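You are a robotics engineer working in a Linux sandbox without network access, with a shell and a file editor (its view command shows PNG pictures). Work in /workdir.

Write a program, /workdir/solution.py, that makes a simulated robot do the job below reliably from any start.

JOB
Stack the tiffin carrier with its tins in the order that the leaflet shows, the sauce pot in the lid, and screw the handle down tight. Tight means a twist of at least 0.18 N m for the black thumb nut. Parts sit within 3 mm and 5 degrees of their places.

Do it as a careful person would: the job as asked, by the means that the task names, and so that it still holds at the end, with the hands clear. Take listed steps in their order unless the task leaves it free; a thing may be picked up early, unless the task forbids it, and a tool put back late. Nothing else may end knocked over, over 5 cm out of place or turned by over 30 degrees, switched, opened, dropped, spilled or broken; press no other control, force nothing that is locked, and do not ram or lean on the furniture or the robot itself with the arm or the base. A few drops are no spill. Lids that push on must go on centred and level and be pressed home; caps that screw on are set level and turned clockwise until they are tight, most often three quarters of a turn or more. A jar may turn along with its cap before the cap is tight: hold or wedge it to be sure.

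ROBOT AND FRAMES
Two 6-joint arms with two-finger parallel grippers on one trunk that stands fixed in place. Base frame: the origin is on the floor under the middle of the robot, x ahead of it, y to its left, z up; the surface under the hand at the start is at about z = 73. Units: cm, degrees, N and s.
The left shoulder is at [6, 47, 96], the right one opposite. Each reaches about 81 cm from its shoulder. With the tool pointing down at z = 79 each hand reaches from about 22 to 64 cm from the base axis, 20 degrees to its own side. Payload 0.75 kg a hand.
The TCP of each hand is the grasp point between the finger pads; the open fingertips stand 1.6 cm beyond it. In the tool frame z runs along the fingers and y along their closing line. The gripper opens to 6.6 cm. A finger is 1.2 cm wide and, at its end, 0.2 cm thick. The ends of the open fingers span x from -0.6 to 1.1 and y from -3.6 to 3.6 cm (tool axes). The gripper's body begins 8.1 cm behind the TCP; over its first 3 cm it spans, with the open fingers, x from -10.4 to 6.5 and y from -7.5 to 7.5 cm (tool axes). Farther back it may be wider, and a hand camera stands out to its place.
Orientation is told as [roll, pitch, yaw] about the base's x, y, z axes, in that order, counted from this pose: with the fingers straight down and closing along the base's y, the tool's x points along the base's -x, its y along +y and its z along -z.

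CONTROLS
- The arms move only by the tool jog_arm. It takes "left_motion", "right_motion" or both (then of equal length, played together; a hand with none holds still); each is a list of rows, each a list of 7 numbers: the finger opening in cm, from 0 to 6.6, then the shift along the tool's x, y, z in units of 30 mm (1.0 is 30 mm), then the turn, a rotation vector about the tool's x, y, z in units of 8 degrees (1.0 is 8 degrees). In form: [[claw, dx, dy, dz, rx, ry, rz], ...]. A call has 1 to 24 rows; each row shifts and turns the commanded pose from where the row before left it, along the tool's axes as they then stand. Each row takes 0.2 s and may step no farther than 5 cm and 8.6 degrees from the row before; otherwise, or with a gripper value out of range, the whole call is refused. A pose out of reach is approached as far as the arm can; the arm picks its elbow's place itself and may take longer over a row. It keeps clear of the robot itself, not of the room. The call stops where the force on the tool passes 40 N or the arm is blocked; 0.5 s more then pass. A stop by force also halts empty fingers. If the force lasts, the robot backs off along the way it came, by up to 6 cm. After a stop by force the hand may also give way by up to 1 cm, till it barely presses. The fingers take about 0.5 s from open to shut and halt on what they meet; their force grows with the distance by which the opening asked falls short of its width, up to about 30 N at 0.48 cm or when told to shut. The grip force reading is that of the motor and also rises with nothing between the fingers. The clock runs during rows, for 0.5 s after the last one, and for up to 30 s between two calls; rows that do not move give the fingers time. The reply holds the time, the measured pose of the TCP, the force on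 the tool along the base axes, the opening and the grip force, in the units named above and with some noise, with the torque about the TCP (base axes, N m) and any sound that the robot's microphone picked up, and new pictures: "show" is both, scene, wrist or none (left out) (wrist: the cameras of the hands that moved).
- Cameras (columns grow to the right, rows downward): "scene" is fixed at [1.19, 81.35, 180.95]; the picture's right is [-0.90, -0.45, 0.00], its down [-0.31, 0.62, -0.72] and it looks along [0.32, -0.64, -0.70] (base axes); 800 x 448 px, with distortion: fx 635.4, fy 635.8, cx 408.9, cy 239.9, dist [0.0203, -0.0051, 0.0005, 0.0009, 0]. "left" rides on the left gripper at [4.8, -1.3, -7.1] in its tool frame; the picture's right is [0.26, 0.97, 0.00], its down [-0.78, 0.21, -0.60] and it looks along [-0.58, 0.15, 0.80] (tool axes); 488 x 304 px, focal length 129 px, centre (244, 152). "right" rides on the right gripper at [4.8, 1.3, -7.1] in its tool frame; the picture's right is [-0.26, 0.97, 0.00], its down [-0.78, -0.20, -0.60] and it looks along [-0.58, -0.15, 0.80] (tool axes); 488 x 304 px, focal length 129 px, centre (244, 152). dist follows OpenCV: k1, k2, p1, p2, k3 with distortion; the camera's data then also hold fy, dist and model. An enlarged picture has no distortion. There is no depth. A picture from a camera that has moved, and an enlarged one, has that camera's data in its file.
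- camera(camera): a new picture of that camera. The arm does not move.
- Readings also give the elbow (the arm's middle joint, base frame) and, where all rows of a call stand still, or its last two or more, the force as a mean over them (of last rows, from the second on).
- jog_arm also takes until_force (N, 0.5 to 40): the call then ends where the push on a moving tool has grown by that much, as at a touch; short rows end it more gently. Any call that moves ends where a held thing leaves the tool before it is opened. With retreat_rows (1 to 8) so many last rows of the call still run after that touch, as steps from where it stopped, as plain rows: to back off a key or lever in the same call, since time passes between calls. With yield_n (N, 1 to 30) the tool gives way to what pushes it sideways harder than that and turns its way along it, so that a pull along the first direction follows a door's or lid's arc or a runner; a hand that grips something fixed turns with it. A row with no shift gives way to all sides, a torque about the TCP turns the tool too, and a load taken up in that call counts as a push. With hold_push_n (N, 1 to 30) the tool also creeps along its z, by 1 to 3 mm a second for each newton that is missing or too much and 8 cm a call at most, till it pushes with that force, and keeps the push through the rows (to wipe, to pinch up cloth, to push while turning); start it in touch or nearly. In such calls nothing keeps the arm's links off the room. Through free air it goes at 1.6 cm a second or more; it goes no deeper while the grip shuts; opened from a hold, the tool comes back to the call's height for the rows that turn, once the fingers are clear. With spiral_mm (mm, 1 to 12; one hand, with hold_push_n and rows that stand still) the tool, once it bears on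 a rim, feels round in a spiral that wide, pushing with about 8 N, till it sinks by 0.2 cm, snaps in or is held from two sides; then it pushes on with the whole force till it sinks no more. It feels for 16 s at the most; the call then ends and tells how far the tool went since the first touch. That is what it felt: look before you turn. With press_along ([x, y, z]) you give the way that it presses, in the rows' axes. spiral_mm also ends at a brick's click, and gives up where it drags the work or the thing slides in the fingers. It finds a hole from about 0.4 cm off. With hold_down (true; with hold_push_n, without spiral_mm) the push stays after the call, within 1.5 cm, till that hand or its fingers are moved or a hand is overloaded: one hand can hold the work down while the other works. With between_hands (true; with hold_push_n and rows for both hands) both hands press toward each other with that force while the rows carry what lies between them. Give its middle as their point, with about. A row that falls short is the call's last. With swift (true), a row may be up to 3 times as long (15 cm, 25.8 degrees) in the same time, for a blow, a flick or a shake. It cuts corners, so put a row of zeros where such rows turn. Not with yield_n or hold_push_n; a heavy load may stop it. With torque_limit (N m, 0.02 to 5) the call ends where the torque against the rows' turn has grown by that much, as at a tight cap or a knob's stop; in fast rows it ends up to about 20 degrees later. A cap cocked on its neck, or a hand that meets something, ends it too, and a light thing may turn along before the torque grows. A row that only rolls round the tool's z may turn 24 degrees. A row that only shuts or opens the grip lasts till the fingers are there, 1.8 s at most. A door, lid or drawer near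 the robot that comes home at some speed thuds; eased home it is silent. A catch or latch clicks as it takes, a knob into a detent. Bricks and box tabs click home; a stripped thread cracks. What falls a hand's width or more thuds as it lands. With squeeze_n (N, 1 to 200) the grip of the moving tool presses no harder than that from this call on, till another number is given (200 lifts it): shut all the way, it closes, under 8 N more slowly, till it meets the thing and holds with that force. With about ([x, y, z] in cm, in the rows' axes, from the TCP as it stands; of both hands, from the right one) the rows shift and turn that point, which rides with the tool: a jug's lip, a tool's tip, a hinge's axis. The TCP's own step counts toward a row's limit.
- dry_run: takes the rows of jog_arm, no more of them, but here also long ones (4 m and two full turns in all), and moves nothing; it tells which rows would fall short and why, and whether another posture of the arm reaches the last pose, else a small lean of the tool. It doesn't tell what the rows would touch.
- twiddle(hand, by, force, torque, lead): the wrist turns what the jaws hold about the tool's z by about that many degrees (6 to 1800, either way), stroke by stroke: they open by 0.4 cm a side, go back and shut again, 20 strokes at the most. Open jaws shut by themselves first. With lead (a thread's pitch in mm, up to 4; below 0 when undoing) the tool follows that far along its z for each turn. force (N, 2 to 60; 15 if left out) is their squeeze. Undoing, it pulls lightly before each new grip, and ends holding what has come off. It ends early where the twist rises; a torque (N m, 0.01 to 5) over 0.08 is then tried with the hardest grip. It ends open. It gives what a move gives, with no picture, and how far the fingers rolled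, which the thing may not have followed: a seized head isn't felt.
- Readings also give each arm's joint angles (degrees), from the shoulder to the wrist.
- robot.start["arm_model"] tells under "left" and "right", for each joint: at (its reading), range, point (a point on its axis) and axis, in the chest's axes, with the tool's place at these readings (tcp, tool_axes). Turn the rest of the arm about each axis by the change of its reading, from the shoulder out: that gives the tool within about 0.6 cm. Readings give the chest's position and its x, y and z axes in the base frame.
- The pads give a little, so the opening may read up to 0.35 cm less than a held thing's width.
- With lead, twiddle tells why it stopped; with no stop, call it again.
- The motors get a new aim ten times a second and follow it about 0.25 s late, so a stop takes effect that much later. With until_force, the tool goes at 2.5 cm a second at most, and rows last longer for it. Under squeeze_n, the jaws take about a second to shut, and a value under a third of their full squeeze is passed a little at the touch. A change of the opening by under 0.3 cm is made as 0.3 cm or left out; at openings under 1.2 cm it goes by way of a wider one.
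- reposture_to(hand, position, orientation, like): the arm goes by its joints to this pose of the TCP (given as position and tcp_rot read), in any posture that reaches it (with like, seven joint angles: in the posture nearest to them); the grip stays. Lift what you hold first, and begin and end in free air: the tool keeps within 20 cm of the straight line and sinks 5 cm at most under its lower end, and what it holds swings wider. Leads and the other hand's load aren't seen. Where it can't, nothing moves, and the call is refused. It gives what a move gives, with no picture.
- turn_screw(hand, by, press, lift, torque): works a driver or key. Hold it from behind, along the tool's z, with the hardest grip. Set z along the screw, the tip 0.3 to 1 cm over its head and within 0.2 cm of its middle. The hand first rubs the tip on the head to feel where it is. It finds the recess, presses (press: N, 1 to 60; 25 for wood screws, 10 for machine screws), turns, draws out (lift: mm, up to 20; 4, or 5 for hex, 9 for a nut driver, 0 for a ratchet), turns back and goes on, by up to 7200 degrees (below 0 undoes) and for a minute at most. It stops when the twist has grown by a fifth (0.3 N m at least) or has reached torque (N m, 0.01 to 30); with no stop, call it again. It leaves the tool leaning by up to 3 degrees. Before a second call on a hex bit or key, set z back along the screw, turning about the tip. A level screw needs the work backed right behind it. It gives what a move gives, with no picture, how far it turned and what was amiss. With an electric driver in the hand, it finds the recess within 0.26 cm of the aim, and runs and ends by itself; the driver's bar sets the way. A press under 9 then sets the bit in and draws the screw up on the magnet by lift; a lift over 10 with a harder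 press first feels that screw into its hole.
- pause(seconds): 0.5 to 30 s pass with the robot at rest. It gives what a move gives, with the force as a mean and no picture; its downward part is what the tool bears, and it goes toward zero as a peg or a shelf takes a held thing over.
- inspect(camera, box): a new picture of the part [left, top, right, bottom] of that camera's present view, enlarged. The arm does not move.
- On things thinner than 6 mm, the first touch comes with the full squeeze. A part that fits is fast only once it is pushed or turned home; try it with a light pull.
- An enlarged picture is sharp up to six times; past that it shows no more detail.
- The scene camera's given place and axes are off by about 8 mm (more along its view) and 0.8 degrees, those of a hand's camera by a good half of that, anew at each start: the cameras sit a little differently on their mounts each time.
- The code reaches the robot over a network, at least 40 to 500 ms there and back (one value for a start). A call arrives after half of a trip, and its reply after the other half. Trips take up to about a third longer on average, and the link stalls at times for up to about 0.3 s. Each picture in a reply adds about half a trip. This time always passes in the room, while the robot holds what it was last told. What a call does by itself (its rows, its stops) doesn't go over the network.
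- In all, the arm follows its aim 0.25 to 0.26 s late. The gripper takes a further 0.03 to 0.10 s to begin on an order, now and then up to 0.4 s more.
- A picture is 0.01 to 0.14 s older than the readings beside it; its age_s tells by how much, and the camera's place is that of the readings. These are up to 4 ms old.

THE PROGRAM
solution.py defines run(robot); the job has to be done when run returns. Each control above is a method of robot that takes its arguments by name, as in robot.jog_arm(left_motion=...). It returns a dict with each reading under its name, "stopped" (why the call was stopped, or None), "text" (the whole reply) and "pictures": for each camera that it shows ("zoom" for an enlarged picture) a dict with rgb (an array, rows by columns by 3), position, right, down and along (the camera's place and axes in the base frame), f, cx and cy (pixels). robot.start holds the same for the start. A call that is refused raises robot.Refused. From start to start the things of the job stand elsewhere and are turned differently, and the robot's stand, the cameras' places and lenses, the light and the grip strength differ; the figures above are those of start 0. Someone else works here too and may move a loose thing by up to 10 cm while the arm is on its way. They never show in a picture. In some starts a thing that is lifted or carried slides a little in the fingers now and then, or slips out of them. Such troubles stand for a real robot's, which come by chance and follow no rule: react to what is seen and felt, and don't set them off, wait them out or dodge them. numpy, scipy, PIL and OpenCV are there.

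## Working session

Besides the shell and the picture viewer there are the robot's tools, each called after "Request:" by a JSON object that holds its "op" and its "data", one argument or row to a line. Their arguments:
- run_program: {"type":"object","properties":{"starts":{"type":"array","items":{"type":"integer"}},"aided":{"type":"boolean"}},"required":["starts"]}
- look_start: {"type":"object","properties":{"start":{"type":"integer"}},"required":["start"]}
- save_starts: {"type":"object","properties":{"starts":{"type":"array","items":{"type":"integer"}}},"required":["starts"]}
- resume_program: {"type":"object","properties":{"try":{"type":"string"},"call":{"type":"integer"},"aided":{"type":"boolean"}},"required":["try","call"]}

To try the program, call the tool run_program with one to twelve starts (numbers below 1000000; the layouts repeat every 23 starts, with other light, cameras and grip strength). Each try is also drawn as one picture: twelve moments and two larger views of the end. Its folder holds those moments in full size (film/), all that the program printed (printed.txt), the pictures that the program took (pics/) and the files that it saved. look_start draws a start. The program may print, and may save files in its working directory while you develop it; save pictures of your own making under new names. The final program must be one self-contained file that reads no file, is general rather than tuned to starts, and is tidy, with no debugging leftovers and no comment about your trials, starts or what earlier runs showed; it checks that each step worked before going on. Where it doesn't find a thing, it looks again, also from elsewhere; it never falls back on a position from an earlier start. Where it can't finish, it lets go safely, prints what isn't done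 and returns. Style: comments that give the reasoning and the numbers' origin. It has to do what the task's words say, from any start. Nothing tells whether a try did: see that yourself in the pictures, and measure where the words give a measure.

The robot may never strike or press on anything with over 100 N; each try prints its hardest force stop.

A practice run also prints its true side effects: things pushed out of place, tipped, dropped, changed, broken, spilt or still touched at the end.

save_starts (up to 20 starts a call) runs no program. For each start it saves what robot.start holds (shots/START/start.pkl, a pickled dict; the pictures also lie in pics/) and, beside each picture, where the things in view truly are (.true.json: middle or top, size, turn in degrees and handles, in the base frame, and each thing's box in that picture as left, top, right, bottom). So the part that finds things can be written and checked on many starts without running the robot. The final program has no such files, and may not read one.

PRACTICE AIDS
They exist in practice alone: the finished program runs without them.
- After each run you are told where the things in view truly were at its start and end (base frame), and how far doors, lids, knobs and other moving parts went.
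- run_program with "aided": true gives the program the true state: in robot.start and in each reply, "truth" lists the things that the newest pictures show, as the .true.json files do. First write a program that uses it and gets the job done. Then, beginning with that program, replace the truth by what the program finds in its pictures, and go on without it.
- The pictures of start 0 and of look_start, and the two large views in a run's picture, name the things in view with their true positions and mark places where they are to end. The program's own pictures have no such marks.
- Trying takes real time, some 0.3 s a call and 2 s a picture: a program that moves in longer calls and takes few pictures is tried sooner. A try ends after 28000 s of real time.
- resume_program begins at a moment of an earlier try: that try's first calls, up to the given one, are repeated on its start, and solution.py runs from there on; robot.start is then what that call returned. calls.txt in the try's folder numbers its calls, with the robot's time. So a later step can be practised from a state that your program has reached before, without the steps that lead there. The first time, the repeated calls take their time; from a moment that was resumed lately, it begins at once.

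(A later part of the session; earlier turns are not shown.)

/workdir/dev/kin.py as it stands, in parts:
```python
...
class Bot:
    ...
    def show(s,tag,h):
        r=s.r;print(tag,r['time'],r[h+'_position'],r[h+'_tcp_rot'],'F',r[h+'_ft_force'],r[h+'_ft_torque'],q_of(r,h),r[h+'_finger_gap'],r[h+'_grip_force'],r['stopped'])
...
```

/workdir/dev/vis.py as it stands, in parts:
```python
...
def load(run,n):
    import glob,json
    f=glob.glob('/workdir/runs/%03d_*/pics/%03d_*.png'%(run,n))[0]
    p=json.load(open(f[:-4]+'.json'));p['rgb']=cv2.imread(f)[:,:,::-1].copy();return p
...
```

View /workdir/pics/a.png

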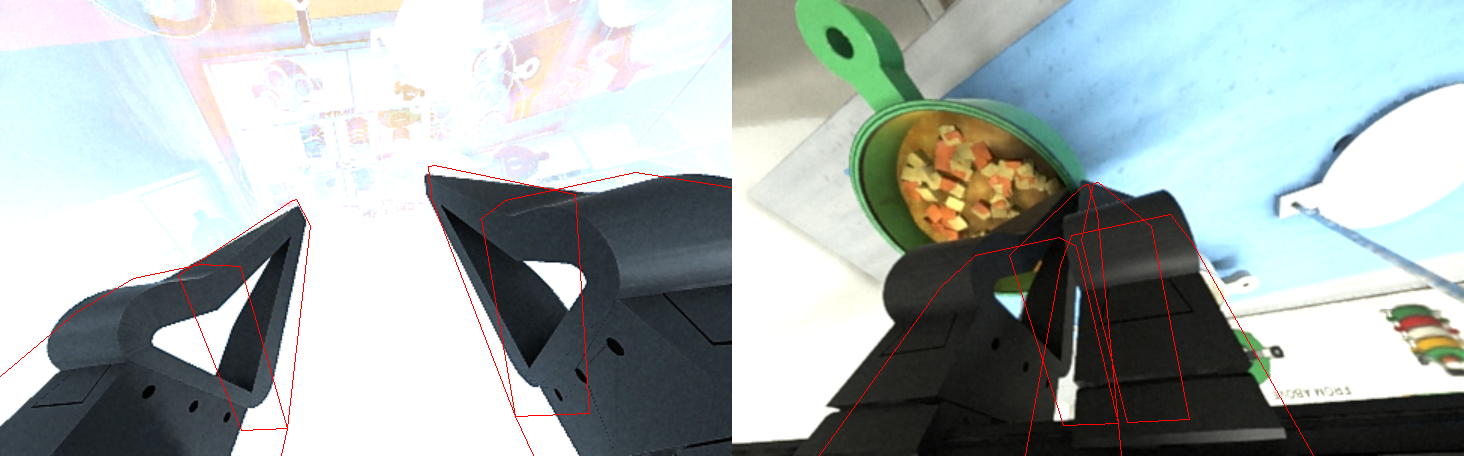

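```bash
mkdir -p /workdir/src; cd /workdir/src
cat > 1_geometry.py <<'E'
"""Stacks the tiffin carrier as the leaflet shows and screws its handle down."""
import itertools

import cv2
import numpy as np
from scipy import fft
from scipy.optimize import linear_sum_assignment
from scipy.spatial.transform import Rotation


class Trouble(Exception):
    """A step did not work; the text says which."""


# ---------------------------------------------------------------------------
# Geometry. Poses are 4 x 4 matrices; units are cm and degrees throughout.
# ---------------------------------------------------------------------------

RAD = np.pi / 180
UP = np.array([0., 0., 1.])


def shift(x=0., y=0., z=0.):
    pose = np.eye(4)
    pose[:3, 3] = x, y, z
    return pose


def _turn(degrees, i, j):
    pose = np.eye(4)
    pose[i, i] = pose[j, j] = np.cos(degrees * RAD)
    pose[j, i] = np.sin(degrees * RAD)
    pose[i, j] = -pose[j, i]
    return pose


def turn_x(degrees):
    return _turn(degrees, 1, 2)


def turn_y(degrees):
    return _turn(degrees, 2, 0)


def turn_z(degrees):
    return _turn(degrees, 0, 1)


def inv(pose):
    out = np.eye(4)
    out[:3, :3] = pose[:3, :3].T
    out[:3, 3] = -out[:3, :3] @ pose[:3, 3]
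    return out


def carry(pose, points):
    return np.asarray(points, float) @ pose[:3, :3].T + pose[:3, 3]


def from_vector(v):
    """The pose of six numbers: a shift and a rotation vector."""
    pose = shift(*v[:3])
    pose[:3, :3] = cv2.Rodrigues(np.asarray(v[3:], float) * RAD)[0]
    return pose


def to_vector(pose):
    return np.r_[pose[:3, 3], Rotation.from_matrix(pose[:3, :3]).as_rotvec() / RAD]


def twists(pose, points, axes):
    """How `pose` moves, in its own axes, per degree about each axis through each point."""
    linear = np.cross(axes, pose[:3, 3] - points) * RAD
    return np.c_[linear @ pose[:3, :3], axes @ pose[:3, :3]].T


def frame_twists(pose, frame):
    """How `pose` moves, in its own axes, per shift and turn in the axes of `frame`."""
    slides = np.r_[pose[:3, :3].T @ frame[:3, :3], np.zeros((3, 3))]
    return np.c_[slides, twists(pose, frame[:3, 3], frame[:3, :3].T)]


def heading(pose):
    return np.arctan2(pose[1, 0], pose[0, 0]) / RAD


def tilt(pose):
    return np.arccos(np.clip(pose[2, 2], -1, 1)) / RAD


def upright(pose):
    return shift(*pose[:3, 3]) @ turn_z(heading(pose))


def apart(a, b):
    """The distance between two poses as seen from above."""
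    return np.linalg.norm(a[:2, 3] - b[:2, 3])


E
cat > 2_kinematics.py <<'E'
# ---------------------------------------------------------------------------
# The arms' kinematics
# ---------------------------------------------------------------------------

DOWN = np.diag([-1., 1., -1., 1.])      # the tool's axes at roll = pitch = yaw = 0
FLANGE = turn_y(-90) @ DOWN
# Link lengths from the robot's arm_model: the elbow lies 30 above and 6 ahead
# of the shoulder, the wrist 30 beyond the elbow, the TCP 20 beyond the wrist.
UPPER, CRANK, FOREARM, HAND = 30., 6., 30., 20.
# The joints' ranges less a margin. The elbow and the wrist also stay 14
# degrees from straight, where a small step of the tool is a large one of a joint.
JOINT_LOW = np.array([-120., -95., 25., -165., 14., -168.])
JOINT_HIGH = np.array([120., 66., 170., 165., 120., 168.])


class Linkage:
    """An arm as its readings tell it, and the errors that put it elsewhere."""

    # Expected errors: six joint zeros (mostly in the wrist), the shoulder's place,
    # and the camera's place and aim on its mount, as the robot's data give them.
    SPREAD = np.array([.5, .7, .7, 1.5, 1.5, 2.5] + [.4] * 3 + [.4] * 3 + [.5] * 3)

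    def __init__(self, shoulder, mount):
        self.shoulder = np.asarray(shoulder, float)
        self.mount = mount
        self.errors = np.zeros(15)

    def chain(self, q):
        """The tool's pose at joint angles q, with a point on each joint's axis and that axis."""
        waist = shift(*self.shoulder) @ turn_z(q[0]) @ turn_y(q[1])
        elbow = waist @ shift(CRANK, 0, UPPER) @ turn_y(q[2] - 90)
        wrist = elbow @ shift(FOREARM) @ turn_x(q[3]) @ turn_y(q[4])
        tool = wrist @ turn_x(q[5]) @ shift(HAND) @ FLANGE
        points = np.array([f[:3, 3] for f in (waist, waist, elbow, wrist, wrist, wrist)])
        axes = np.array([UP, waist[:3, 1], elbow[:3, 1], elbow[:3, 0], wrist[:3, 1], wrist[:3, 0]])
        return tool, points, axes

    def forward(self, q):
        return self.chain(q)[0]

    def joints(self, tool):
        """Joint angles for a tool pose, elbow up; beyond reach, those of the straight arm."""
        flange = tool[:3, :3] @ FLANGE[:3, :3].T
        wrist = tool[:3, 3] - HAND * flange[:, 0] - self.shoulder
        upper, crank = np.hypot(UPPER, CRANK), np.arctan2(CRANK, UPPER)
        span = np.clip(np.linalg.norm(wrist), 2., upper + FOREARM - 1e-6)
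        rise = np.arctan2(wrist[2], np.hypot(wrist[0], wrist[1]))
        rise += np.arccos((upper ** 2 + span ** 2 - FOREARM ** 2) / (2 * upper * span))
        bend = np.arccos((span ** 2 - upper ** 2 - FOREARM ** 2) / (2 * upper * FOREARM))
        q = np.array([np.arctan2(wrist[1], wrist[0]), np.pi / 2 - rise - crank, bend + crank]) / RAD
        m = (turn_z(q[0]) @ turn_y(q[1] + q[2] - 90))[:3, :3].T @ flange
        return np.r_[q, np.arctan2(m[1, 0], -m[2, 0]) / RAD, np.arccos(np.clip(m[0, 0], -1, 1)) / RAD,
                     np.arctan2(m[0, 1], m[0, 2]) / RAD]

    def slack(self, tool):
        """Degrees between a tool pose and the nearest joint limit; below 0 it is out of reach."""
        q = self.joints(tool)
        return min((q - JOINT_LOW).min(), (JOINT_HIGH - q).min())

    def true(self, read):
        """Where the tool really is when it reads so."""
        q = self.joints(read)
        return shift(*self.errors[6:9]) @ self.forward(q + self.errors[:6]) @ inv(self.forward(q)) @ read

    def as_read(self, true):
        """What the tool reads when it really is there."""
        read = true
        for _ in range(3):
            read = read @ inv(self.true(read)) @ true
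        return read

    def lens(self):
        """The camera's real pose in the tool's frame."""
        return self.mount @ from_vector(self.errors[9:])

    def error_twists(self, pose, read):
        """How something at `pose` that rides on the tool moves with the first nine errors."""
        _, points, axes = self.chain(self.joints(read) + self.errors[:6])
        return np.c_[twists(pose, points, axes), frame_twists(pose, np.eye(4))[:, :3]]


E
cat > 3_shapes.py <<'E'
# ---------------------------------------------------------------------------
# The parts' shapes. Sizes were measured in close-up pictures. Each part's
# origin is the middle of its underside, and x runs through its ears.
# ---------------------------------------------------------------------------

def _between(start, step, low, high):
    """Where the lines start + t * step enter and leave the span from low to high."""
    step = np.where(np.abs(step) < 1e-9, 1e-9, step)
    a, b = (low - start) / step, (high - start) / step
    return np.minimum(a, b), np.maximum(a, b)


def _within(start, step, radius):
    """Where the lines start + t * step enter and leave a cylinder round the z axis."""
    a = (step[:, :2] ** 2).sum(1) + 1e-12
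    b = (start[:, :2] * step[:, :2]).sum(1)
    square = b * b - a * ((start[:, :2] ** 2).sum(1) - radius ** 2)
    root = np.sqrt(np.maximum(square, 0))
    return np.where(square > 0, (-b - root) / a, 9.), np.where(square > 0, (-b + root) / a, -9.)


class Cylinder:
    """Upright, perhaps bored. `edges` names what shows: top, bottom, sides, hole, underside's hole."""

    def __init__(self, radius, low, high, x=0., bore=0., edges="tbsh"):
        self.radius, self.low, self.high, self.bore, self.edges = radius, low, high, bore, edges
        self.foot = np.array([x, 0., 0.])

    def lines(self, eye, step):
        """Points on the edges, about `step` apart, and the edges' directions there."""
        for key, radius, z in (("t", self.radius, self.high), ("b", self.radius, self.low),
                               ("h", self.bore, self.high), ("u", self.bore, self.low)):
            if key in self.edges and radius:
                a = np.linspace(0, 2 * np.pi, int(6 + 2 * np.pi * radius / step), endpoint=False)
                yield (self.foot + np.c_[radius * np.cos(a), radius * np.sin(a), np.full_like(a, z)],
                       np.c_[-np.sin(a), np.cos(a), 0 * a])
        x, y, _ = eye - self.foot
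        if "s" in self.edges and np.hypot(x, y) > self.radius:
            z = np.linspace(self.low, self.high, int(4 + (self.high - self.low) / step))[1:-1]
            for side in (1, -1):
                a = np.arctan2(y, x) + side * np.arccos(self.radius / np.hypot(x, y))
                yield (self.foot + self.radius * np.array([np.cos(a), np.sin(a), 0]) + np.outer(z, UP),
                       np.tile(UP, (len(z), 1)))

    def hides(self, points, eye, grow):
        start, step = points - self.foot, eye - points
        enter, leave = _between(start[:, 2], step[:, 2], self.low - grow, self.high + grow)
        a, b = _within(start, step, self.radius + grow)
        enter, leave = np.maximum(np.maximum(enter, a), 0), np.minimum(np.minimum(leave, b), 1)
        a, b = _within(start, step, self.bore - grow) if self.bore > max(grow, 0) else (9., -9.)
        return (enter < leave) & ((enter < a) | (leave > b))

    def distance(self, points):
        r = np.linalg.norm(points[:, :2] - self.foot[:2], axis=1)
        side = np.maximum(r - self.radius, self.bore - r if self.bore else -9.)
        end = np.maximum(self.low - points[:, 2], points[:, 2] - self.high)
        return np.hypot(np.maximum(side, 0), np.maximum(end, 0))


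class Block:
    """A box given by its spans in the frame `pose`. `edges` names the axes whose edges show."""

    def __init__(self, x, y, z, pose=np.eye(4), edges="xyz"):
        spans = np.array([x, y, z], float)
        self.pose = pose @ shift(*spans.mean(1))
        self.half, self.edges = np.abs(spans[:, 1] - spans[:, 0]) / 2, edges

    def lines(self, eye, step):
        for axis, a, b in itertools.product(range(3), (1, -1), (1, -1)):
            if "xyz"[axis] in self.edges:
                t = np.linspace(-1, 1, int(4 + 2 * self.half[axis] / step))[1:-1]
                points = np.roll(np.c_[t, np.full_like(t, a), np.full_like(t, b)], axis, 1) * self.half
                yield carry(self.pose, points), np.tile(self.pose[:3, axis], (len(t), 1))

    def hides(self, points, eye, grow):
        start = carry(inv(self.pose), points)
        enter, leave = _between(start, carry(inv(self.pose), eye) - start, -self.half - grow, self.half + grow)
        return np.maximum(enter.max(1), 0) < np.minimum(leave.min(1), 1)

    def distance(self, points):
        return np.linalg.norm(np.maximum(np.abs(carry(inv(self.pose), points)) - self.half, 0), axis=1)


def outline(solids, eye, step, within=None):
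    """The edge points of a shape that show from `eye`, with their directions."""
    found = [(p, d, np.full(len(p), i)) for i, solid in enumerate(solids) for p, d in solid.lines(eye, step)]
    points, directions, owner = (np.concatenate(column) for column in zip(*found))
    if within:
        keep = within(points)
        points, directions, owner = points[keep], directions[keep], owner[keep]
    keep = np.ones(len(points), bool)
    for i, solid in enumerate(solids):
        # Shrunk by 0.1 mm, a solid doesn't hide its own edges; where two solids meet there is no edge.
        keep &= ~solid.hides(points, eye, -.012) & ((owner == i) | (solid.distance(points) > .02))
    return points[keep], directions[keep]


BOARD_TOP = 73.8        # the table at 73, and 0.8 of board
TABLE_TOP = 73.
ROD_X, ROD_TOP = 7.4, 18.5
RODS = np.array([[ROD_X, 0, 0], [-ROD_X, 0, 0]])
TIN_RADIUS, TIN_HEIGHT = 5.49, 3.6


def ears(low, high, root, edges="x"):
    return [solid for s in (1, -1) for solid in (
        Cylinder(1.095, low, high, x=s * ROD_X, bore=.368),
        Block((s * root, s * 6.8), (-.695, .695), (low, high), edges=edges))]


def handle_leg(s):
    foot = shift(s * 4.62, 0, .2) @ turn_y(-s * 23.6)
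    return Block((-.2, .2), (-.69, .69), (0, 4.37), pose=foot, edges="z")


SHAPES = {
    "board": [Block((-44, 44), (-17, 17), (0, .8), edges="xy")],
    "frame": [Cylinder(5.6, .4, .8, edges="t"), Block((-8.5, 8.5), (-1.1, 1.1), (.4, .8), edges="xy")]
             + [Cylinder(.3, .7, ROD_TOP, x=x, edges="ts") for x in RODS[:, 0]],
    "tin": [Cylinder(TIN_RADIUS, .2, TIN_HEIGHT, bore=5.2, edges="tbs"), Cylinder(5.25, 0, 2., edges="")]
           + ears(2.28, 3.3, 5.4),
    "lid": [Cylinder(5.59, .12, .42), Cylinder(2.6, .3, 1.6, bore=2.27, edges="tsh")] + ears(.13, .9, 5.42, "xy"),
    "pot": [Cylinder(2.2, 0, 2.6, edges="bs"), Cylinder(2.23, 2.09, 2.6, edges="tb"), Cylinder(2.13, 1, 2.7, edges="t")],
    "handle": [Block((-3.1, 3.1), (-.82, .82), (3.85, 5.)), handle_leg(1), handle_leg(-1)] + ears(0, .41, 4.65),
    "nut": [Cylinder(1.3, .6, 2., bore=.32), Cylinder(.78, 0, .7, edges="bs")],
}

# A finger, as two convex pieces in the tool's frame with y counted from its pad:
# the tip's size is in the robot's data, the rest was measured in the hand's pictures.
FINGER = [np.array([[x, y, z] for x, thick, z in piece for y in (0, thick)]) for piece in (
    [(1.1, .25, 1.6), (-.6, .25, 1.6), (1.9, 1.7, -3.5), (-3., 1.7, -6.)],
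    [(1.8, 2., -3.), (2.9, 2.2, -3.8), (3.3, 2.2, -5.), (3.1, 2.2, -8.1), (-3., 2.2, -8.1), (-3., 2.2, -6.)])]


def fingers(gap):
    return [(piece + [0, gap / 2, 0]) * [1, side, 1] for piece in FINGER for side in (1, -1)]


E
cat > 4_pictures.py <<'E'
# ---------------------------------------------------------------------------
# Pictures, and fitting a shape to the edges in one
# ---------------------------------------------------------------------------

def camera_pose(data):
    u, _, v = np.linalg.svd(np.c_[data["right"], data["down"], data["along"]])
    pose = shift(*data["position"])
    pose[:3, :3] = u @ v
    return pose


class Picture:
    """A picture from a hand's camera, whole or enlarged."""

    def __init__(self, data, arm, gap):
        self.rgb, self.arm, self.f = data["rgb"], arm, data["f"]
        self.centre = np.array([data["cx"], data["cy"]]) - .5
        self.read = camera_pose(data) @ inv(arm.mount)
        # The root evens out the grain between dark and bright parts.
        self.smooth = cv2.GaussianBlur(16 * np.sqrt(self.rgb.astype(np.float32) + 8), (0, 0), .8)
        self.free = self._beside_fingers(gap)

    def _beside_fingers(self, gap):
        mask = np.zeros(self.rgb.shape[:2], np.uint8)
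        for piece in fingers(gap):
            corners = self.pixels(carry(inv(self.arm.lens()), piece))
            cv2.fillConvexPoly(mask, cv2.convexHull(corners.astype(np.int32)), 1)
        # A margin of 2.5 degrees covers what isn't known of the camera's mount.
        free = cv2.distanceTransform(1 - mask, cv2.DIST_L2, 3) > 2.5 * RAD * self.f
        free[:3] = free[-3:] = free[:, :3] = free[:, -3:] = False
        return free

    def camera(self):
        return self.arm.true(self.read) @ self.arm.lens()

    def pixels(self, points):
        """The pixels of points given in the camera's frame."""
        return self.centre + self.f * points[:, :2] / np.maximum(points[:, 2:], .1)

    def shows(self, points):
        height, width = self.free.shape
        u, v = np.clip(self.pixels(points), 0, [width - 1, height - 1]).astype(int).T
        return (points[:, 2] > 1) & self.free[v, u]

    def project(self, pose, points, directions):
        """Edge points in the camera's frame, their pixels and the edges' normals in the picture."""
        points = carry(pose, points)
        pixels = self.pixels(points)
        along = self.pixels(points + .01 * directions @ pose[:3, :3].T) - pixels
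        along /= np.linalg.norm(along, axis=1, keepdims=True) + 1e-12
        return points, pixels, np.c_[-along[:, 1], along[:, 0]]

    def nearest_edges(self, pixels, normals, reach):
        """How far along each normal an edge lies, preferring strong and near ones, and a weight for it."""
        steps = np.arange(-reach - 2, reach + 2.1, .5)
        profile = 0
        for aside in (-1.2, 0, 1.2):
            line = (pixels + aside * normals[:, ::-1] * [1, -1])[:, None] + steps[:, None] * normals[:, None]
            profile += cv2.remap(self.smooth, line.astype(np.float32), None, cv2.INTER_LINEAR,
                                 borderMode=cv2.BORDER_REPLICATE) / 3
        slope = np.linalg.norm(profile[:, 2:] - profile[:, :-2], axis=2)
        before, here, after, steps = slope[:, :-2], slope[:, 1:-1], slope[:, 2:], steps[2:-2]
        peak = (here >= before) & (here > after) & (here > 2.5)     # the grain gives slopes up to about 2
        best = (peak * here / (here + 12) * np.exp(-.5 * (steps / (.6 * reach)) ** 2)).argmax(1)
        before, here, after, peak = (a[np.arange(len(best)), best] for a in (before, here, after, peak))
        offset = steps[best] + .25 * (before - after) / np.minimum(before - 2 * here + after, -1e-6)
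        return np.where(peak, offset, reach), peak * here / (here + 10)

    def fit(self, solids, pose, spread, reach, hidden=None):
        """Moves a shape, at `pose` in the camera's frame, onto the edges within `reach` pixels of it."""
        eye = inv(pose)[:3, 3]
        nearest = min(solid.distance(eye[None])[0] for solid in solids)
        points, directions = outline(solids, eye, max(2.5 * nearest / self.f, .03),
                                     lambda p: self.shows(carry(pose, p)))
        if hidden and len(points):
            keep = ~hidden(points)
            points, directions = points[keep], directions[keep]
        # One point to three pixels, so that a far edge counts for no more than it shows.
        keep = np.unique(self.pixels(carry(pose, points)) // 3, axis=0, return_index=True)[1]
        points, directions = points[keep], directions[keep]
        if len(points) < 12:
            return None
        moved, prior = np.zeros(6), np.diag(1 / np.square(spread))
        for limit in np.geomspace(max(reach, 2), 2, 4 + int(3 * np.log2(max(reach, 2) / 2))):
            pose = pose @ from_vector(step) if moved.any() else pose
            seen, pixels, normals = self.project(pose, points, directions)
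            offsets, weights = self.nearest_edges(pixels, normals, limit)
            across = np.c_[normals, -(normals * seen[:, :2]).sum(1) / seen[:, 2]] * self.f / seen[:, 2:]
            across = across @ pose[:3, :3]
            slopes = np.c_[across, np.cross(points, across) * RAD]
            step = np.zeros(6)
            for scale in (limit / 2, limit / 3, limit / 5, limit / 5):
                # An edge is found to about half a pixel; strays count less.
                weighted = slopes.T * weights / (1 + ((offsets - slopes @ step) / scale) ** 2) / .5 ** 2
                step = np.linalg.solve(weighted @ slopes + prior, weighted @ offsets - prior @ moved)
            moved += step + 1e-12
        match = np.mean((np.abs(offsets - slopes @ step) < .8) & (weights > 0))
        return Fit(self, pose, weighted @ slopes, weighted @ offsets, step, match, points)


class Fit:
    """What one picture tells of a shape's pose: a quadratic cost round `pose` in the camera's frame."""

    def __init__(self, picture, pose, information, pull, step, match, points):
        self.picture, self.pose, self.match, self.points = picture, pose, match, points
        self.information = information + 1e-3 * np.eye(6)
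        self.best = np.linalg.solve(self.information, pull + 1e-3 * step)
        self.found = pose @ from_vector(step)


E
cat > 5_world.py <<'E'
# ---------------------------------------------------------------------------
# The world: the things' poses and the arms' errors, adjusted together to all
# that the pictures have shown. The joint readings repeat to a tenth of a
# millimetre but are off by millimetres and degrees; the pictures tell by how much.
# ---------------------------------------------------------------------------

FLAT = np.array([3, 3, .02, .1, .1, 20])        # spread of a pose on the board
LOOSE = np.array([3, 3, .6, 15, 15, 20])        # over its edge, or not yet known


class Place:
    """Where a thing stands for as long as nothing moves it, or how it sits in a hand."""

    def __init__(self, pose, spread, hand=None):
        self.pose, self.guess, self.spread, self.hand = pose, pose.copy(), np.asarray(spread, float), hand


class Thing:
    def __init__(self, name, kind, place):
        self.name, self.kind, self.place, self.solids = name, kind, place, SHAPES[kind]

    @property
    def pose(self):
        hand = self.place.hand
        return hand.tool @ self.place.pose if hand else self.place.pose


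class Sighting:
    """A fit, with the weight that is left once its shared errors are allowed for."""

    def __init__(self, fit, place):
        self.fit, self.place, self.trust = fit, place, 1.
        self.arm, self.read = fit.picture.arm, fit.picture.read
        self.holder = place.hand.read if place.hand not in (None, self.arm) else None
        # The shapes hold to 0.1 mm. Blur shifts an outline by a quarter pixel, which reads as depth.
        camera = inv(fit.pose)
        ray = np.r_[camera[:3, 3] - fit.points.mean(0), 0, 0, 0]
        size = np.sqrt(fit.points.var(0).sum())
        floor = np.diag([.01] * 3 + [.05] * 3) ** 2
        floor += np.outer(ray, ray) * (ray @ ray) * (.25 / fit.picture.f / size) ** 2
        if place.hand is not self.arm:
            # What the fifteen errors leave unexplained of a camera's pose.
            wobble = frame_twists(np.eye(4), camera) * ([.02] * 3 + [.04] * 3)
            floor += wobble @ wobble.T
        self.information = np.linalg.inv(np.linalg.inv(fit.information) + floor)

    def linearise(self):
        """The misfit, and its slopes by each arm's errors; by the place's own pose the slope is one."""
        hand, pose = self.place.hand, self.place.pose
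        tool = self.arm.true(self.read)
        camera = tool @ self.arm.lens()
        if hand:
            pose = (tool if hand is self.arm else hand.true(self.holder)) @ pose
        slopes = {self.arm: -np.c_[self.arm.error_twists(pose, self.read) * (hand is not self.arm),
                                   frame_twists(pose, camera)]}
        if self.holder is not None:
            slopes[hand] = np.c_[hand.error_twists(pose, self.holder), np.zeros((6, 6))]
        return to_vector(inv(camera @ self.fit.pose) @ pose) - self.fit.best, slopes


class World:
    def __init__(self, arms):
        self.arms, self.things, self.sightings = arms, [], []

    def adjust(self, rounds=3):
        """Gauss-Newton over all errors and places; sightings that disagree with the rest lose weight."""
        places = list(dict.fromkeys(s.place for s in self.sightings))
        index, size = {}, 0
        for item in self.arms + places:
            index[item] = np.arange(size, size + (15 if item in self.arms else 6))
            size += len(index[item])
        for turn in range(rounds):
            spread = np.concatenate([a.SPREAD for a in self.arms] + [p.spread for p in places])
            off = np.concatenate([a.errors for a in self.arms] + [to_vector(inv(p.guess) @ p.pose) for p in places])
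            matrix, pull = np.diag(spread ** -2.), -off / spread ** 2
            for sighting in self.sightings:
                misfit, slopes = sighting.linearise()
                if turn:
                    sighting.trust = 1 / (1 + misfit @ sighting.information @ misfit / 15)
                columns = np.concatenate([index[sighting.place]] + [index[arm] for arm in slopes])
                slope = np.hstack([np.eye(6), *slopes.values()])
                weighted = slope.T @ sighting.information * sighting.trust
                matrix[np.ix_(columns, columns)] += weighted @ slope
                pull[columns] -= weighted @ misfit
            step = np.linalg.solve(matrix, pull)
            for arm in self.arms:
                arm.errors += step[index[arm]]
            for place in places:
                place.pose = place.pose @ from_vector(step[index[place]])

    def fit(self, picture, thing, doubt, pose=None, spread=None):
        """Fits a thing that is within `doubt` cm of its pose (or of `pose`); other things may hide it."""
        camera = picture.camera()
        pose = thing.pose if pose is None else pose
        others = [(inv(o.pose), o.solids) for o in self.things if o is not thing and o.kind != "board"]

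        def hidden(points):
            covered = np.zeros(len(points), bool)
            for frame, solids in others:
                local, eye = carry(frame @ pose, points), carry(frame, camera[:3, 3])
                for solid in solids:
                    covered |= solid.hides(local, eye, 0.)
            return covered

        if spread is None:
            spread = np.minimum(thing.place.spread + [0, 0, doubt, 2 * doubt, 2 * doubt, 0], np.repeat([1, 8], 3) * doubt)
        reach = min(doubt * picture.f / np.linalg.norm(camera[:3, 3] - pose[:3, 3]), 30)
        return picture.fit(thing.solids, inv(camera) @ pose, spread, reach, hidden)

    def see(self, picture, thing, doubt, least=.5):
        """Keeps the thing's fit as a sighting if enough of its outline is there."""
        fit = self.fit(picture, thing, doubt)
        if fit and fit.match >= least:
            self.sightings.append(Sighting(fit, thing.place))
        return fit


E
cd ../dev; cat > off.py <<'E'
import glob,json,pickle,sys,time
exec(''.join(open(f).read() for f in sorted(glob.glob('/workdir/src/[1-9]*.py'))))
np.set_printoptions(precision=2,suppress=True,linewidth=200)
def loadpic(f):
    p=json.load(open(f[:-4]+'.json'));p['rgb']=cv2.imread(f)[:,:,::-1].copy();p['name']=f.split('_')[-1][:-4];return p
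def readpose(r,h):
    T=shift(*r[h+'_position']);T[:3,:3]=Rotation.from_euler('xyz',r[h+'_tcp_rot'],degrees=True).as_matrix();return T@DOWN
def survey(st,run=13):
    s=pickle.load(open(f'/workdir/shots/{st}/start.pkl','rb'))
    arms={h:Linkage((6,47*g,96),inv(readpose(s,h))@camera_pose(s['pictures'][h])) for h,g in(('left',1),('right',-1))}
    out=[]
    for f in sorted(glob.glob('/workdir/runs/%03d_start%d/pics/*.png'%(run,st))):
        if '/000' in f: continue
        p=loadpic(f)
        if p['name']!='zoom': h=p['name']
        out.append(Picture(p,arms[h],6.6))
    return list(arms.values()),out
def truth(st):
    seen={}
    for f in glob.glob(f'/workdir/shots/{st%23}/pics/*.true.json'):
        for t in json.load(open(f))['things']: seen[(t['name'],tuple(t['centre']))]=t
    return list(seen.values())
def sheet(ims,nc,path='/workdir/pics/a.png',w=None):
    if w: ims=[cv2.resize(i,(w,int(i.shape[0]*w/i.shape[1])),interpolation=cv2.INTER_AREA) for i in ims]
    H=max(i.shape[0] for i in ims);W=max(i.shape[1] for i in ims)
    o=np.zeros((H*((len(ims)+nc-1)//nc),W*nc,3),np.uint8)
    for i,a in enumerate(ims): o[i//nc*H:i//nc*H+a.shape[0],i%nc*W:i%nc*W+a.shape[1]]=a
    cv2.imwrite(path,o)
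def draw(pic,u,k=2,im=None,col=(0,255,255)):
    if im is None: im=cv2.resize(pic.rgb[:,:,::-1],None,fx=k,fy=k,interpolation=cv2.INTER_CUBIC)
    for x,y in u: cv2.circle(im,(int(((x+.5)*k-.5)*8),int(((y+.5)*k-.5)*8)),6,col,-1,cv2.LINE_AA,3)
    return im
E
cat > /workdir/src/6_finding.py <<'E'
# ---------------------------------------------------------------------------
# Finding things. The pictures are laid flat onto level planes; a thing is where
# its edges and its colours, each at its own height, agree with them.
# ---------------------------------------------------------------------------

CELL = .25
CORNER = np.array([10., -80.])          # the map spans what the arms can reach
MAP_SIZE = (288, 576)
BOARD_BLUE = np.array([100., 138., 175.])       # the board in neutral light, for the white balance
TIN_COLOURS = ("green", "red", "white", "yellow")


def paints(rgb):
    """How much each pixel of a white-balanced picture looks like each paint, from 0 to 1."""
    r, g, b = np.moveaxis(rgb, -1, 0)
    top = np.maximum(np.maximum(r, g), b) + 10

    def above(value, level, width):
        return np.clip((value - level) / width + .5, 0, 1)

    bright = above(top, 105, 40)
    return {"blue": above((b - r) / top, .2, .1) * above((b - g) / top, .08, .08) * above(top, 60, 20),
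            "green": above((g - np.maximum(r, b)) / top, .08, .12),
            "red": above((r - np.maximum(g, b)) / top, .25, .2) * above((b - g) / top, -.16, .12),
            "yellow": above((g - b) / top, .25, .2) * above((g - r) / top, -.33, .1) * above((r - g) / top, 0, .1),
            "white": (1 - above((top - np.minimum(np.minimum(r, g), b)) / top, .24, .14)) * bright,
            "black": 1 - bright}


def balance(pictures):
    """Gives each picture the colours it would have in neutral light, going by the blue board."""
    for arm in {p.arm for p in pictures}:
        own = np.vstack([p.rgb[p.free] for p in pictures if p.arm is arm]).astype(np.float32)
        blue = own[(own[:, 2] > 1.25 * own[:, 0]) & (own[:, 2] > 50)]
        if len(blue) < 500:
            raise Trouble("the board is not in view")
        arm.gain = (BOARD_BLUE / np.median(blue, axis=0)).astype(np.float32)


class Map:
    """Some pictures, laid flat at any height and merged, the nearer view counting more."""

    def __init__(self, pictures):
        self.pictures, self.layers = pictures, {}

    def layer(self, z):
        if z not in self.layers:
            x, y = np.indices(MAP_SIZE).reshape(2, -1) * CELL + CORNER[:, None]
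            total, sums = 1e-6, {}
            for picture in self.pictures:
                points = carry(inv(picture.camera()), np.c_[x, y, np.full_like(x, z)])
                lookup = picture.pixels(points).reshape(*MAP_SIZE, 2).astype(np.float32)
                weight = (picture.shows(points) * (30 / np.linalg.norm(points, axis=1)) ** 4).reshape(MAP_SIZE)
                flat = cv2.remap(picture.smooth, lookup, None, cv2.INTER_LINEAR)
                # Edges as complex numbers of twice their direction: both signs of a step add up, clutter cancels.
                edge = ((cv2.Sobel(flat, -1, 0, 1) + 1j * cv2.Sobel(flat, -1, 1, 0)) ** 2).sum(2) / 64
                fields = paints(cv2.remap(picture.rgb, lookup, None, cv2.INTER_LINEAR) * picture.arm.gain)
                fields["edge"] = edge / (np.abs(edge) + 5 ** 2)
                total = total + weight
                sums = {key: sums.get(key, 0) + weight * field for key, field in fields.items()}
            self.layers[z] = {key: fft.fft2((value / total).astype(np.complex64)) for key, value in sums.items()}
        return self.layers[z]

    def match(self, marks):
        """For each cell, the weighted sum of the fields under marks (field, point, weight) set off from it."""
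        total = 0
        for field, points, weights in marks:
            heights = np.round(points[:, 2] / .8) * .8 + TABLE_TOP
            for z in np.unique(heights):
                kernel = np.zeros(MAP_SIZE, np.complex64)
                cells = np.round(points[heights == z, :2] / CELL).astype(int)
                np.add.at(kernel, tuple(cells.T), weights[heights == z])
                total = total + self.layer(z)[field] * fft.fft2(kernel).conj()
        return fft.ifft2(total).real


def patch(x, y, z, inside=lambda x, y: True):
    points = np.array([[a, b, z] for a in np.arange(*x, CELL) for b in np.arange(*y, CELL) if inside(a, b)])
    return points


def ring(inner, outer, z, x=0.):
    return patch((-outer, outer), (-outer, outer), z, lambda a, b: inner <= np.hypot(a, b) <= outer) + [x, 0, 0]


def looks(kind, colour):
    """The colours by which a part is known from above: (paint, points, weight)."""
    def both_ears(z):
        return np.vstack([ring(.5, .95, z, x) for x in RODS[:, 0]])

    if kind == "tin":
        return [(colour, both_ears(3.3), .7), (colour, ring(5.1, 5.45, 3.6), .3)]
    return {"lid": [("green", ring(0, 5.2, .4), .7), ("green", both_ears(.9), .3)],
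            "frame": [("white", ring(0, 5.2, .8), .7), ("white", both_ears(.8), .3), ("white", ring(6.3, 7, .8), -.5)],
            "pot": [("white", ring(0, 1.9, 2.7), .6)],
            "handle": [("black", patch((-2.75, 2.8), (-.5, .6), 4.6), .7), ("white", both_ears(.4), .3)],
            "nut": [("black", ring(.4, 1., 1.3), 1.), ("black", ring(2., 2.6, 1.3), -1.)]}[kind]


def search(chart, kind, colour=None, rest=np.eye(4)):
    """The best score of a part in each cell of the map, and the heading that gives it."""
    rest = shift(z=BOARD_TOP - TABLE_TOP) @ rest
    points, directions = outline(SHAPES[kind], carry(inv(rest), [0, 0, 1e3]), CELL,
                                 lambda p: p[:, 2] < 6)     # the rods' tips are too small to count
    best, headings = np.full(MAP_SIZE, -9.), np.zeros(MAP_SIZE)
    for angle in [0] if kind in ("pot", "nut") else range(0, 180, 4):
        pose = turn_z(angle) @ rest
        along = directions @ pose[:3, :3].T
        marks = [("edge", carry(pose, points), -(along[:, 0] + 1j * along[:, 1]) ** 2 / len(points))]
        marks += [(paint, carry(pose, where), np.full(len(where), weight / len(where)))
                  for paint, where, weight in cached_looks(kind, colour)]
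        score = chart.match(marks)
        headings[score > best] = angle
        best = np.maximum(best, score)
    return best, headings


import functools
cached_looks = functools.lru_cache(None)(looks)


def find_board(pictures):
    chart = Map(pictures)
    blue = fft.ifft2(chart.layer(BOARD_TOP)["blue"]).real > .5
    blue = cv2.morphologyEx(blue.astype(np.uint8), cv2.MORPH_OPEN, np.ones((7, 7), np.uint8))
    if blue.sum() * CELL ** 2 < 1000:       # a third of its area
        raise Trouble("the board is not in view")
    centre, (width, length), angle = cv2.minAreaRect(np.argwhere(blue).astype(np.float32))
    return shift(*(CORNER + CELL * np.array(centre)), TABLE_TOP) @ turn_z(angle + 90 * (length > width))


E
cat > t1.py <<'E'
from off import *
for st in map(int,sys.argv[1:]):
    t0=time.time();arms,pics=survey(st);pics=[p for p in pics if p.f<130];W=World(arms);balance(pics)
    B=Thing('board','board',Place(find_board(pics),[3,3,.01,.02,.02,3]));W.things.append(B)
    print(st,[a.gain for a in arms],B.pose[:2,3],heading(B.pose))
    for doubt in (3,1.5,.7):
        W.sightings=[];F=[W.see(p,B,doubt,.25) for p in pics];W.adjust();print('  ',np.array([f.match if f else 0 for f in F]),np.array([s.trust for s in W.sightings]).round(1))
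    print('  ',B.pose[:2,3],heading(B.pose),[t['centre'] for t in truth(st) if 'board' in t['name']],time.time()-t0);[print('   ',a.errors) for a in arms]
E
python t1.py 5 3 13
```

```text
5 [array([0.96, 1.11, 1.29], dtype=float32), array([1.08, 1.23, 1.41], dtype=float32)] [44.23 -5.69] 90.51461887359619
   [0.91 0.35 0.79 0.91 0.91 0.86 0.79 0.96 0.94 0.93 0.93 0.97 0.91 0.98] [0.7 0.  1.  0.2 1.  0.4 0.4 0.9 0.9 0.8 0.3 1.  0.8 0.8]
   [0.91 0.87 0.8  0.87 0.92 0.86 0.8  0.98 0.93 0.93 0.91 0.96 0.9  0.97] [1.  0.5 0.9 0.9 0.9 0.9 0.3 0.8 1.  0.9 0.6 1.  0.9 0.7]
   [0.95 0.84 0.8  0.89 0.91 0.86 0.84 0.98 0.91 0.95 0.89 0.95 0.92 0.97] [1.  1.  0.9 0.9 0.9 0.9 0.6 0.9 1.  0.8 0.8 1.  0.8 0.8]
   [44.71 -6.52] 89.75296465392451 [[44.5, -6.3, 73.4]] 1.1690406799316406
    [ 0.01  0.54 -0.33 -0.82 -1.06 -1.48 -0.06 -0.05  0.41 -0.14  0.51  0.31  0.43  0.12  0.05]
    [-0.12  0.24 -0.31 -0.68  0.48  2.05  0.05  0.06 -0.05  0.24  0.07 -0.31  0.1  -0.09 -0.  ]
3 [array([0.73, 0.84, 0.93], dtype=float32), array([0.95, 1.04, 1.14], dtype=float32)] [54.38 -7.02] 90.78214627504349
   [0.91 0.9  0.8  0.77 0.75 0.86 0.95 0.45 0.46 0.55 0.57 0.66 0.35 0.72] [0.3 0.9 0.4 0.9 0.1 0.1 0.7 0.  0.  0.1 0.  0.  0.  0. ]
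   [0.9  0.85 0.82 0.81 0.78 0.82 0.95 0.39 0.57 0.53 0.88 0.67 0.45 0.77] [0.4 0.8 0.4 0.8 0.8 0.5 0.7 0.  0.3 0.1 0.  0.  0.  0.1]
   [0.79 0.85 0.8  0.8  0.78 0.85 0.91 0.36 0.55 0.47 0.88 0.25 0.44 0.75] [0.5 0.8 0.6 0.8 0.9 0.6 0.7 0.4 0.3 0.8 0.  0.2 0.1]
   [54.52 -6.13] 90.60170849531212 [[54.5, -6.3, 73.4]] 1.0983002185821533
    [-0.04  0.09  0.37  2.05 -1.    1.86 -0.42 -0.4   0.54  0.2   0.06  0.53 -0.52 -0.47 -0.29]
    [-1.05  0.33 -0.27  0.39  0.71 -2.4   0.42  0.38 -0.07 -0.37  0.76  0.81  0.29 -0.03 -0.07]
13 [array([0.88, 0.99, 1.11], dtype=float32), array([0.95, 1.05, 1.16], dtype=float32)] [ 43.56 -16.71] 91.20604872703552
   [0.78 0.82 0.44 0.85 1.   0.75 0.77 0.83 0.95 0.72 0.81 0.89 0.82 0.9 ] [1.  0.1 0.1 0.8 0.4 0.2 0.9 0.1 0.7 0.  0.1 0.9 0.5 0.7]
   [0.85 0.74 0.56 0.89 1.   0.8  0.83 0.86 0.96 0.91 0.88 0.83 0.86 0.89] [0.3 0.5 0.2 0.7 0.5 0.3 0.7 0.7 0.8 0.7 0.6 0.9 0.4 0.5]
   [0.85 0.8  0.74 0.9  0.91 0.79 0.81 0.86 0.95 0.9  0.88 0.83 0.86 0.91] [0.7 0.7 0.6 0.9 0.7 0.8 0.7 0.8 0.8 0.7 0.7 0.9 0.4 0.5]
   [ 44.67 -16.12] 90.39481410108512 [[44.5, -16.3, 73.4]] 1.1399056911468506
    [-0.44  1.02 -0.25  2.42 -0.24 -1.56  0.04 -0.43  0.19  0.38  0.19  0.36 -0.66 -0.43 -0.48]
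    [ 0.57  0.34 -0.96 -1.38  0.1   1.12 -0.06  0.42 -1.12 -0.11  0.29  0.01  0.28 -0.02  0.02]
```

```bash
cd /workdir/dev; python - <<'E'
s=open('/workdir/src/6_finding.py').read()
s+='''def board_only(picture):
    """The picture with nothing left in it but the board's silhouette, so that no other edge can be taken for it."""
    blue = (paints(picture.rgb * picture.arm.gain)["blue"] > .5) & picture.free
    blue = cv2.morphologyEx(blue.astype(np.uint8), cv2.MORPH_OPEN, np.ones((5, 5), np.uint8))
    plain = copy.copy(picture)
    plain.smooth = np.zeros_like(picture.smooth)
    if blue.any():
        cv2.fillConvexPoly(plain.smooth, cv2.convexHull(cv2.findNonZero(blue)), (99, 99, 99))
    plain.smooth = cv2.GaussianBlur(plain.smooth, (0, 0), 1.5)
    return plain


'''
open('/workdir/src/6_finding.py','w').write(s)
s=open('/workdir/src/1_geometry.py').read().replace('import itertools','import copy\nimport functools\nimport itertools');open('/workdir/src/1_geometry.py','w').write(s)
E
cat > t1.py <<'E'
from off import *
def calib(st,verbose=True):
    t0=time.time();arms,pics=survey(st);pics=[p for p in pics if p.f<130];W=World(arms);balance(pics)
    B=Thing('board','board',Place(find_board(pics),[3,3,.01,.02,.02,3]));W.things.append(B)
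    plain=[board_only(p) for p in pics]
    for doubt,P in ((6,plain),(3,plain),(1.5,pics),(.7,pics)):
        W.sightings=[];F=[W.see(p,B,doubt,.25) for p in P];W.adjust(4)
    if verbose:
        print(st,np.array([f.match if f else 0 for f in F]),np.array([s.trust for s in W.sightings]).round(1))
        print('  ',B.pose[:2,3],heading(B.pose),[t['centre'] for t in truth(st) if 'board' in t['name']],time.time()-t0);[print('   ',a.errors) for a in arms]
    return W,pics
if __name__=='__main__':
    for st in map(int,sys.argv[1:]): calib(st)
E
python t1.py 1 3 5 7 8 9 10 12 13 17 19 21
```

```text
1 [0.9  0.86 0.91 0.91 0.95 0.92 0.98 0.92 0.97 0.84 0.9  0.89 0.86 0.9 ] [0.8 0.9 0.9 0.9 1.  1.  0.9 0.9 0.9 0.6 0.9 0.9 0.8 0.8]
   [44.32 -6.49] 89.8756276767623 [[44.5, -6.3, 73.4]] 1.1619129180908203
    [-0.3   0.14 -0.17  0.61  1.42 -2.13  0.29 -0.01  0.22 -0.14 -0.07  0.72  0.19 -0.04 -0.12]
    [ 1.04  0.51 -0.87 -3.37  1.44 -4.39 -0.3   0.03 -0.18 -0.05  0.11 -0.28  0.7  -0.42 -0.53]
3 [0.8  0.87 0.85 0.85 0.76 0.82 0.94 0.85 0.73 0.86 0.9  0.75 0.89 0.79] [0.3 1.  0.6 0.9 1.  0.5 0.8 0.6 0.4 0.8 0.8 0.9 0.6 0.7]
   [54.35 -6.19] 89.90727144649622 [[54.5, -6.3, 73.4]] 1.140763521194458
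    [-0.72 -0.23  0.35  2.54 -0.92  1.75 -0.3  -0.21  0.1  -0.08  0.22  0.53 -0.25 -0.21 -0.06]
    [-0.05  0.31  0.28  0.1   0.32 -4.07  0.3   0.19  0.3  -0.49  0.3   0.36  0.27  0.29  0.1 ]
5 [0.94 0.84 0.8  0.87 0.89 0.88 0.84 0.98 0.92 0.94 0.91 0.94 0.91 0.97] [1.  1.  0.9 0.9 0.9 0.9 0.6 0.9 1.  0.8 0.8 1.  0.8 0.7]
   [44.7  -6.52] 89.7551268262032 [[44.5, -6.3, 73.4]] 1.2096457481384277
    [ 0.02  0.55 -0.34 -0.83 -1.04 -1.47 -0.06 -0.05  0.4  -0.13  0.53  0.31  0.44  0.11  0.04]
    [-0.12  0.24 -0.3  -0.68  0.48  2.06  0.05  0.07 -0.05  0.24  0.07 -0.31  0.1  -0.09 -0.  ]
7 [0.88 0.91 0.79 0.97 0.   0.84 0.89 0.9  0.94 0.82 0.91 0.   0.86 0.82] [0.9 0.7 0.9 1.  0.9 0.9 0.8 0.9 0.9 0.8 0.6 0.9]
   [ 39.72 -11.16] 90.30761476602932 [[39.5, -11.3, 73.4]] 1.1661043167114258
    [-0.3   0.06 -0.19  1.98  0.69  3.13  0.05 -0.24 -0.02  0.13  0.06  0.08  0.    0.2   0.29]
    [ 0.43  0.25 -0.23 -0.84 -0.49 -0.82 -0.05  0.24  0.09 -0.03  0.5  -0.49 -0.04 -0.02 -0.05]
8 [0.88 0.86 0.77 0.85 0.9  0.87 0.96 0.89 0.98 0.86 0.92 0.97 0.85 0.91] [0.8 0.9 0.9 0.9 1.  1.  0.8 0.8 1.  0.9 0.9 1.  0.6 0.8]
   [44.73 -6.19] 90.15434649524194 [[44.5, -6.3, 73.4]] 1.1917433738708496
    [-0.39  0.28  0.39  1.57 -1.45  0.6  -0.03 -0.02  0.56  0.13  0.11  0.27 -0.32 -0.18 -0.14]
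    [ 0.33  0.32 -0.38 -0.61 -0.14  0.64  0.    0.02  0.16  0.36  0.62  0.32 -0.43  0.11  0.05]
9 [0.91 0.9  0.8  0.97 1.   0.92 0.85 0.88 0.87 0.88 0.9  0.92 0.91 0.93] [0.7 0.7 0.8 1.  0.9 0.8 0.8 0.8 0.9 0.8 0.8 0.9 0.6 0.7]
   [44.56 -6.28] 90.27083431392938 [[44.5, -6.3, 73.4]] 1.1295037269592285
    [-0.4   0.31 -0.22  2.54  0.71 -1.15 -0.01 -0.4  -0.17 -0.04  0.31  0.51 -0.5  -0.05 -0.09]
    [ 0.38 -0.04 -0.6  -1.01  0.33 -0.74 -0.01  0.39 -1.08 -0.36  0.04 -0.28  0.17  0.14  0.09]
10 [0.74 0.87 0.86 0.86 0.83 0.81 0.81 0.87 0.85 0.87 0.82 0.8  0.88 0.97] [0.4 0.7 0.8 0.9 0.9 0.5 0.9 0.8 0.9 0.7 0.8 0.7 0.6 0.7]
   [54.08 -7.  ] 89.3760129604315 [[54.5, -6.3, 73.4]] 1.277402639389038
    [ 0.43 -0.79  0.23 -4.23 -0.41  1.91  0.14  0.19 -0.31  0.03  0.17  0.28 -0.24 -0.14 -0.01]
    [-0.03  0.57 -0.03 -1.55  1.78 -1.48 -0.12 -0.15  0.36  0.55  0.26  0.53  0.61  0.02 -0.16]
12 [0.88 0.82 0.82 0.84 0.86 0.9  0.87 0.93 0.94 0.95 0.79 0.91 0.92 0.92] [0.6 0.9 0.7 0.8 0.9 0.9 0.9 0.8 0.8 0.8 0.5 0.7 0.2 0.2]
   [49.92 -6.45] 89.97093683708923 [[49.5, -6.3, 73.4]] 1.2850446701049805
    [ 0.66  0.43  0.13 -2.29 -1.23  0.34  0.32  0.09  0.51  0.18 -0.38  0.13  0.13  0.33  0.23]
    [ 0.17  0.49 -0.59 -1.38 -0.83 -1.75 -0.32 -0.07  0.14 -0.02 -0.1  -0.85  0.41 -0.38 -0.36]
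13 [0.77 0.72 0.75 0.9  0.92 0.8  0.81 0.86 0.96 0.9  0.87 0.83 0.87 0.9 ] [0.6 0.6 0.7 0.9 0.7 0.8 0.7 0.8 0.8 0.7 0.8 0.9 0.4 0.5]
   [ 44.84 -16.26] 90.30817287523809 [[44.5, -16.3, 73.4]] 1.2733726501464844
    [-0.61  0.87 -0.46  2.58 -0.37 -1.67 -0.06 -0.34 -0.02  0.15  0.24  0.5  -0.52 -0.09 -0.19]
    [ 0.5   0.35 -0.97 -1.4   0.08  1.15  0.03  0.33 -1.1  -0.11  0.27  0.03  0.29 -0.02  0.02]
17 [0.75 0.97 0.85 1.   0.   0.87 0.87 0.95 0.99 0.93 1.   0.   0.9  0.96] [0.6 0.9 0.9 1.  1.  0.9 0.6 1.  0.9 0.8 0.6 0.9]
   [ 39.78 -11.48] 89.84579890935974 [[39.5, -11.3, 73.4]] 1.2383613586425781
    [ 0.05 -0.41  0.12 -0.74 -0.76  4.31  0.2  -0.13 -0.12  0.07 -0.    0.49 -0.02  0.    0.21]
    [ 0.47  0.4  -0.42 -2.14 -0.83 -0.23 -0.21  0.16  0.04  0.16 -0.07 -0.4  -0.16  0.01 -0.03]
19 [0.95 0.86 0.74 0.93 0.88 0.84 0.89 0.83 0.97 0.81 0.84 0.85 0.85 0.87] [0.9 0.8 0.9 1.  1.  1.  1.  0.9 1.  0.7 0.9 1.  0.8 0.8]
   [ 44.99 -11.22] 89.81141583809507 [[44.5, -11.3, 73.4]] 1.2904293537139893
    [-0.54  0.32 -0.19  1.93 -3.02 -2.   -0.39 -0.28  0.01 -0.12  0.15 -0.18 -0.09  0.1  -0.01]
    [-0.39  0.2  -0.3   0.61  0.42 -3.35  0.37  0.27 -0.19  0.12  0.12 -0.08 -0.13  0.13 -0.08]
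21 [0.82 0.91 0.79 0.9  0.88 0.9  0.83 0.82 0.88 0.82 0.85 0.84 0.85 0.85] [0.8 0.9 0.5 0.9 1.  1.  0.9 1.  1.  0.9 0.9 1.  0.7 0.7]
   [44.36 -6.63] 89.59710432820067 [[44.5, -6.3, 73.4]] 1.3677148818969727
    [-0.11  0.11 -0.03 -1.24 -1.53 -0.39 -0.16  0.01  0.22  0.33  0.28  0.33 -0.07 -0.28 -0.28]
    [-0.25  0.22 -0.11 -0.58  1.95 -1.24  0.17  0.02  0.17 -0.24  0.22  0.46  0.46 -0.29 -0.23]
```

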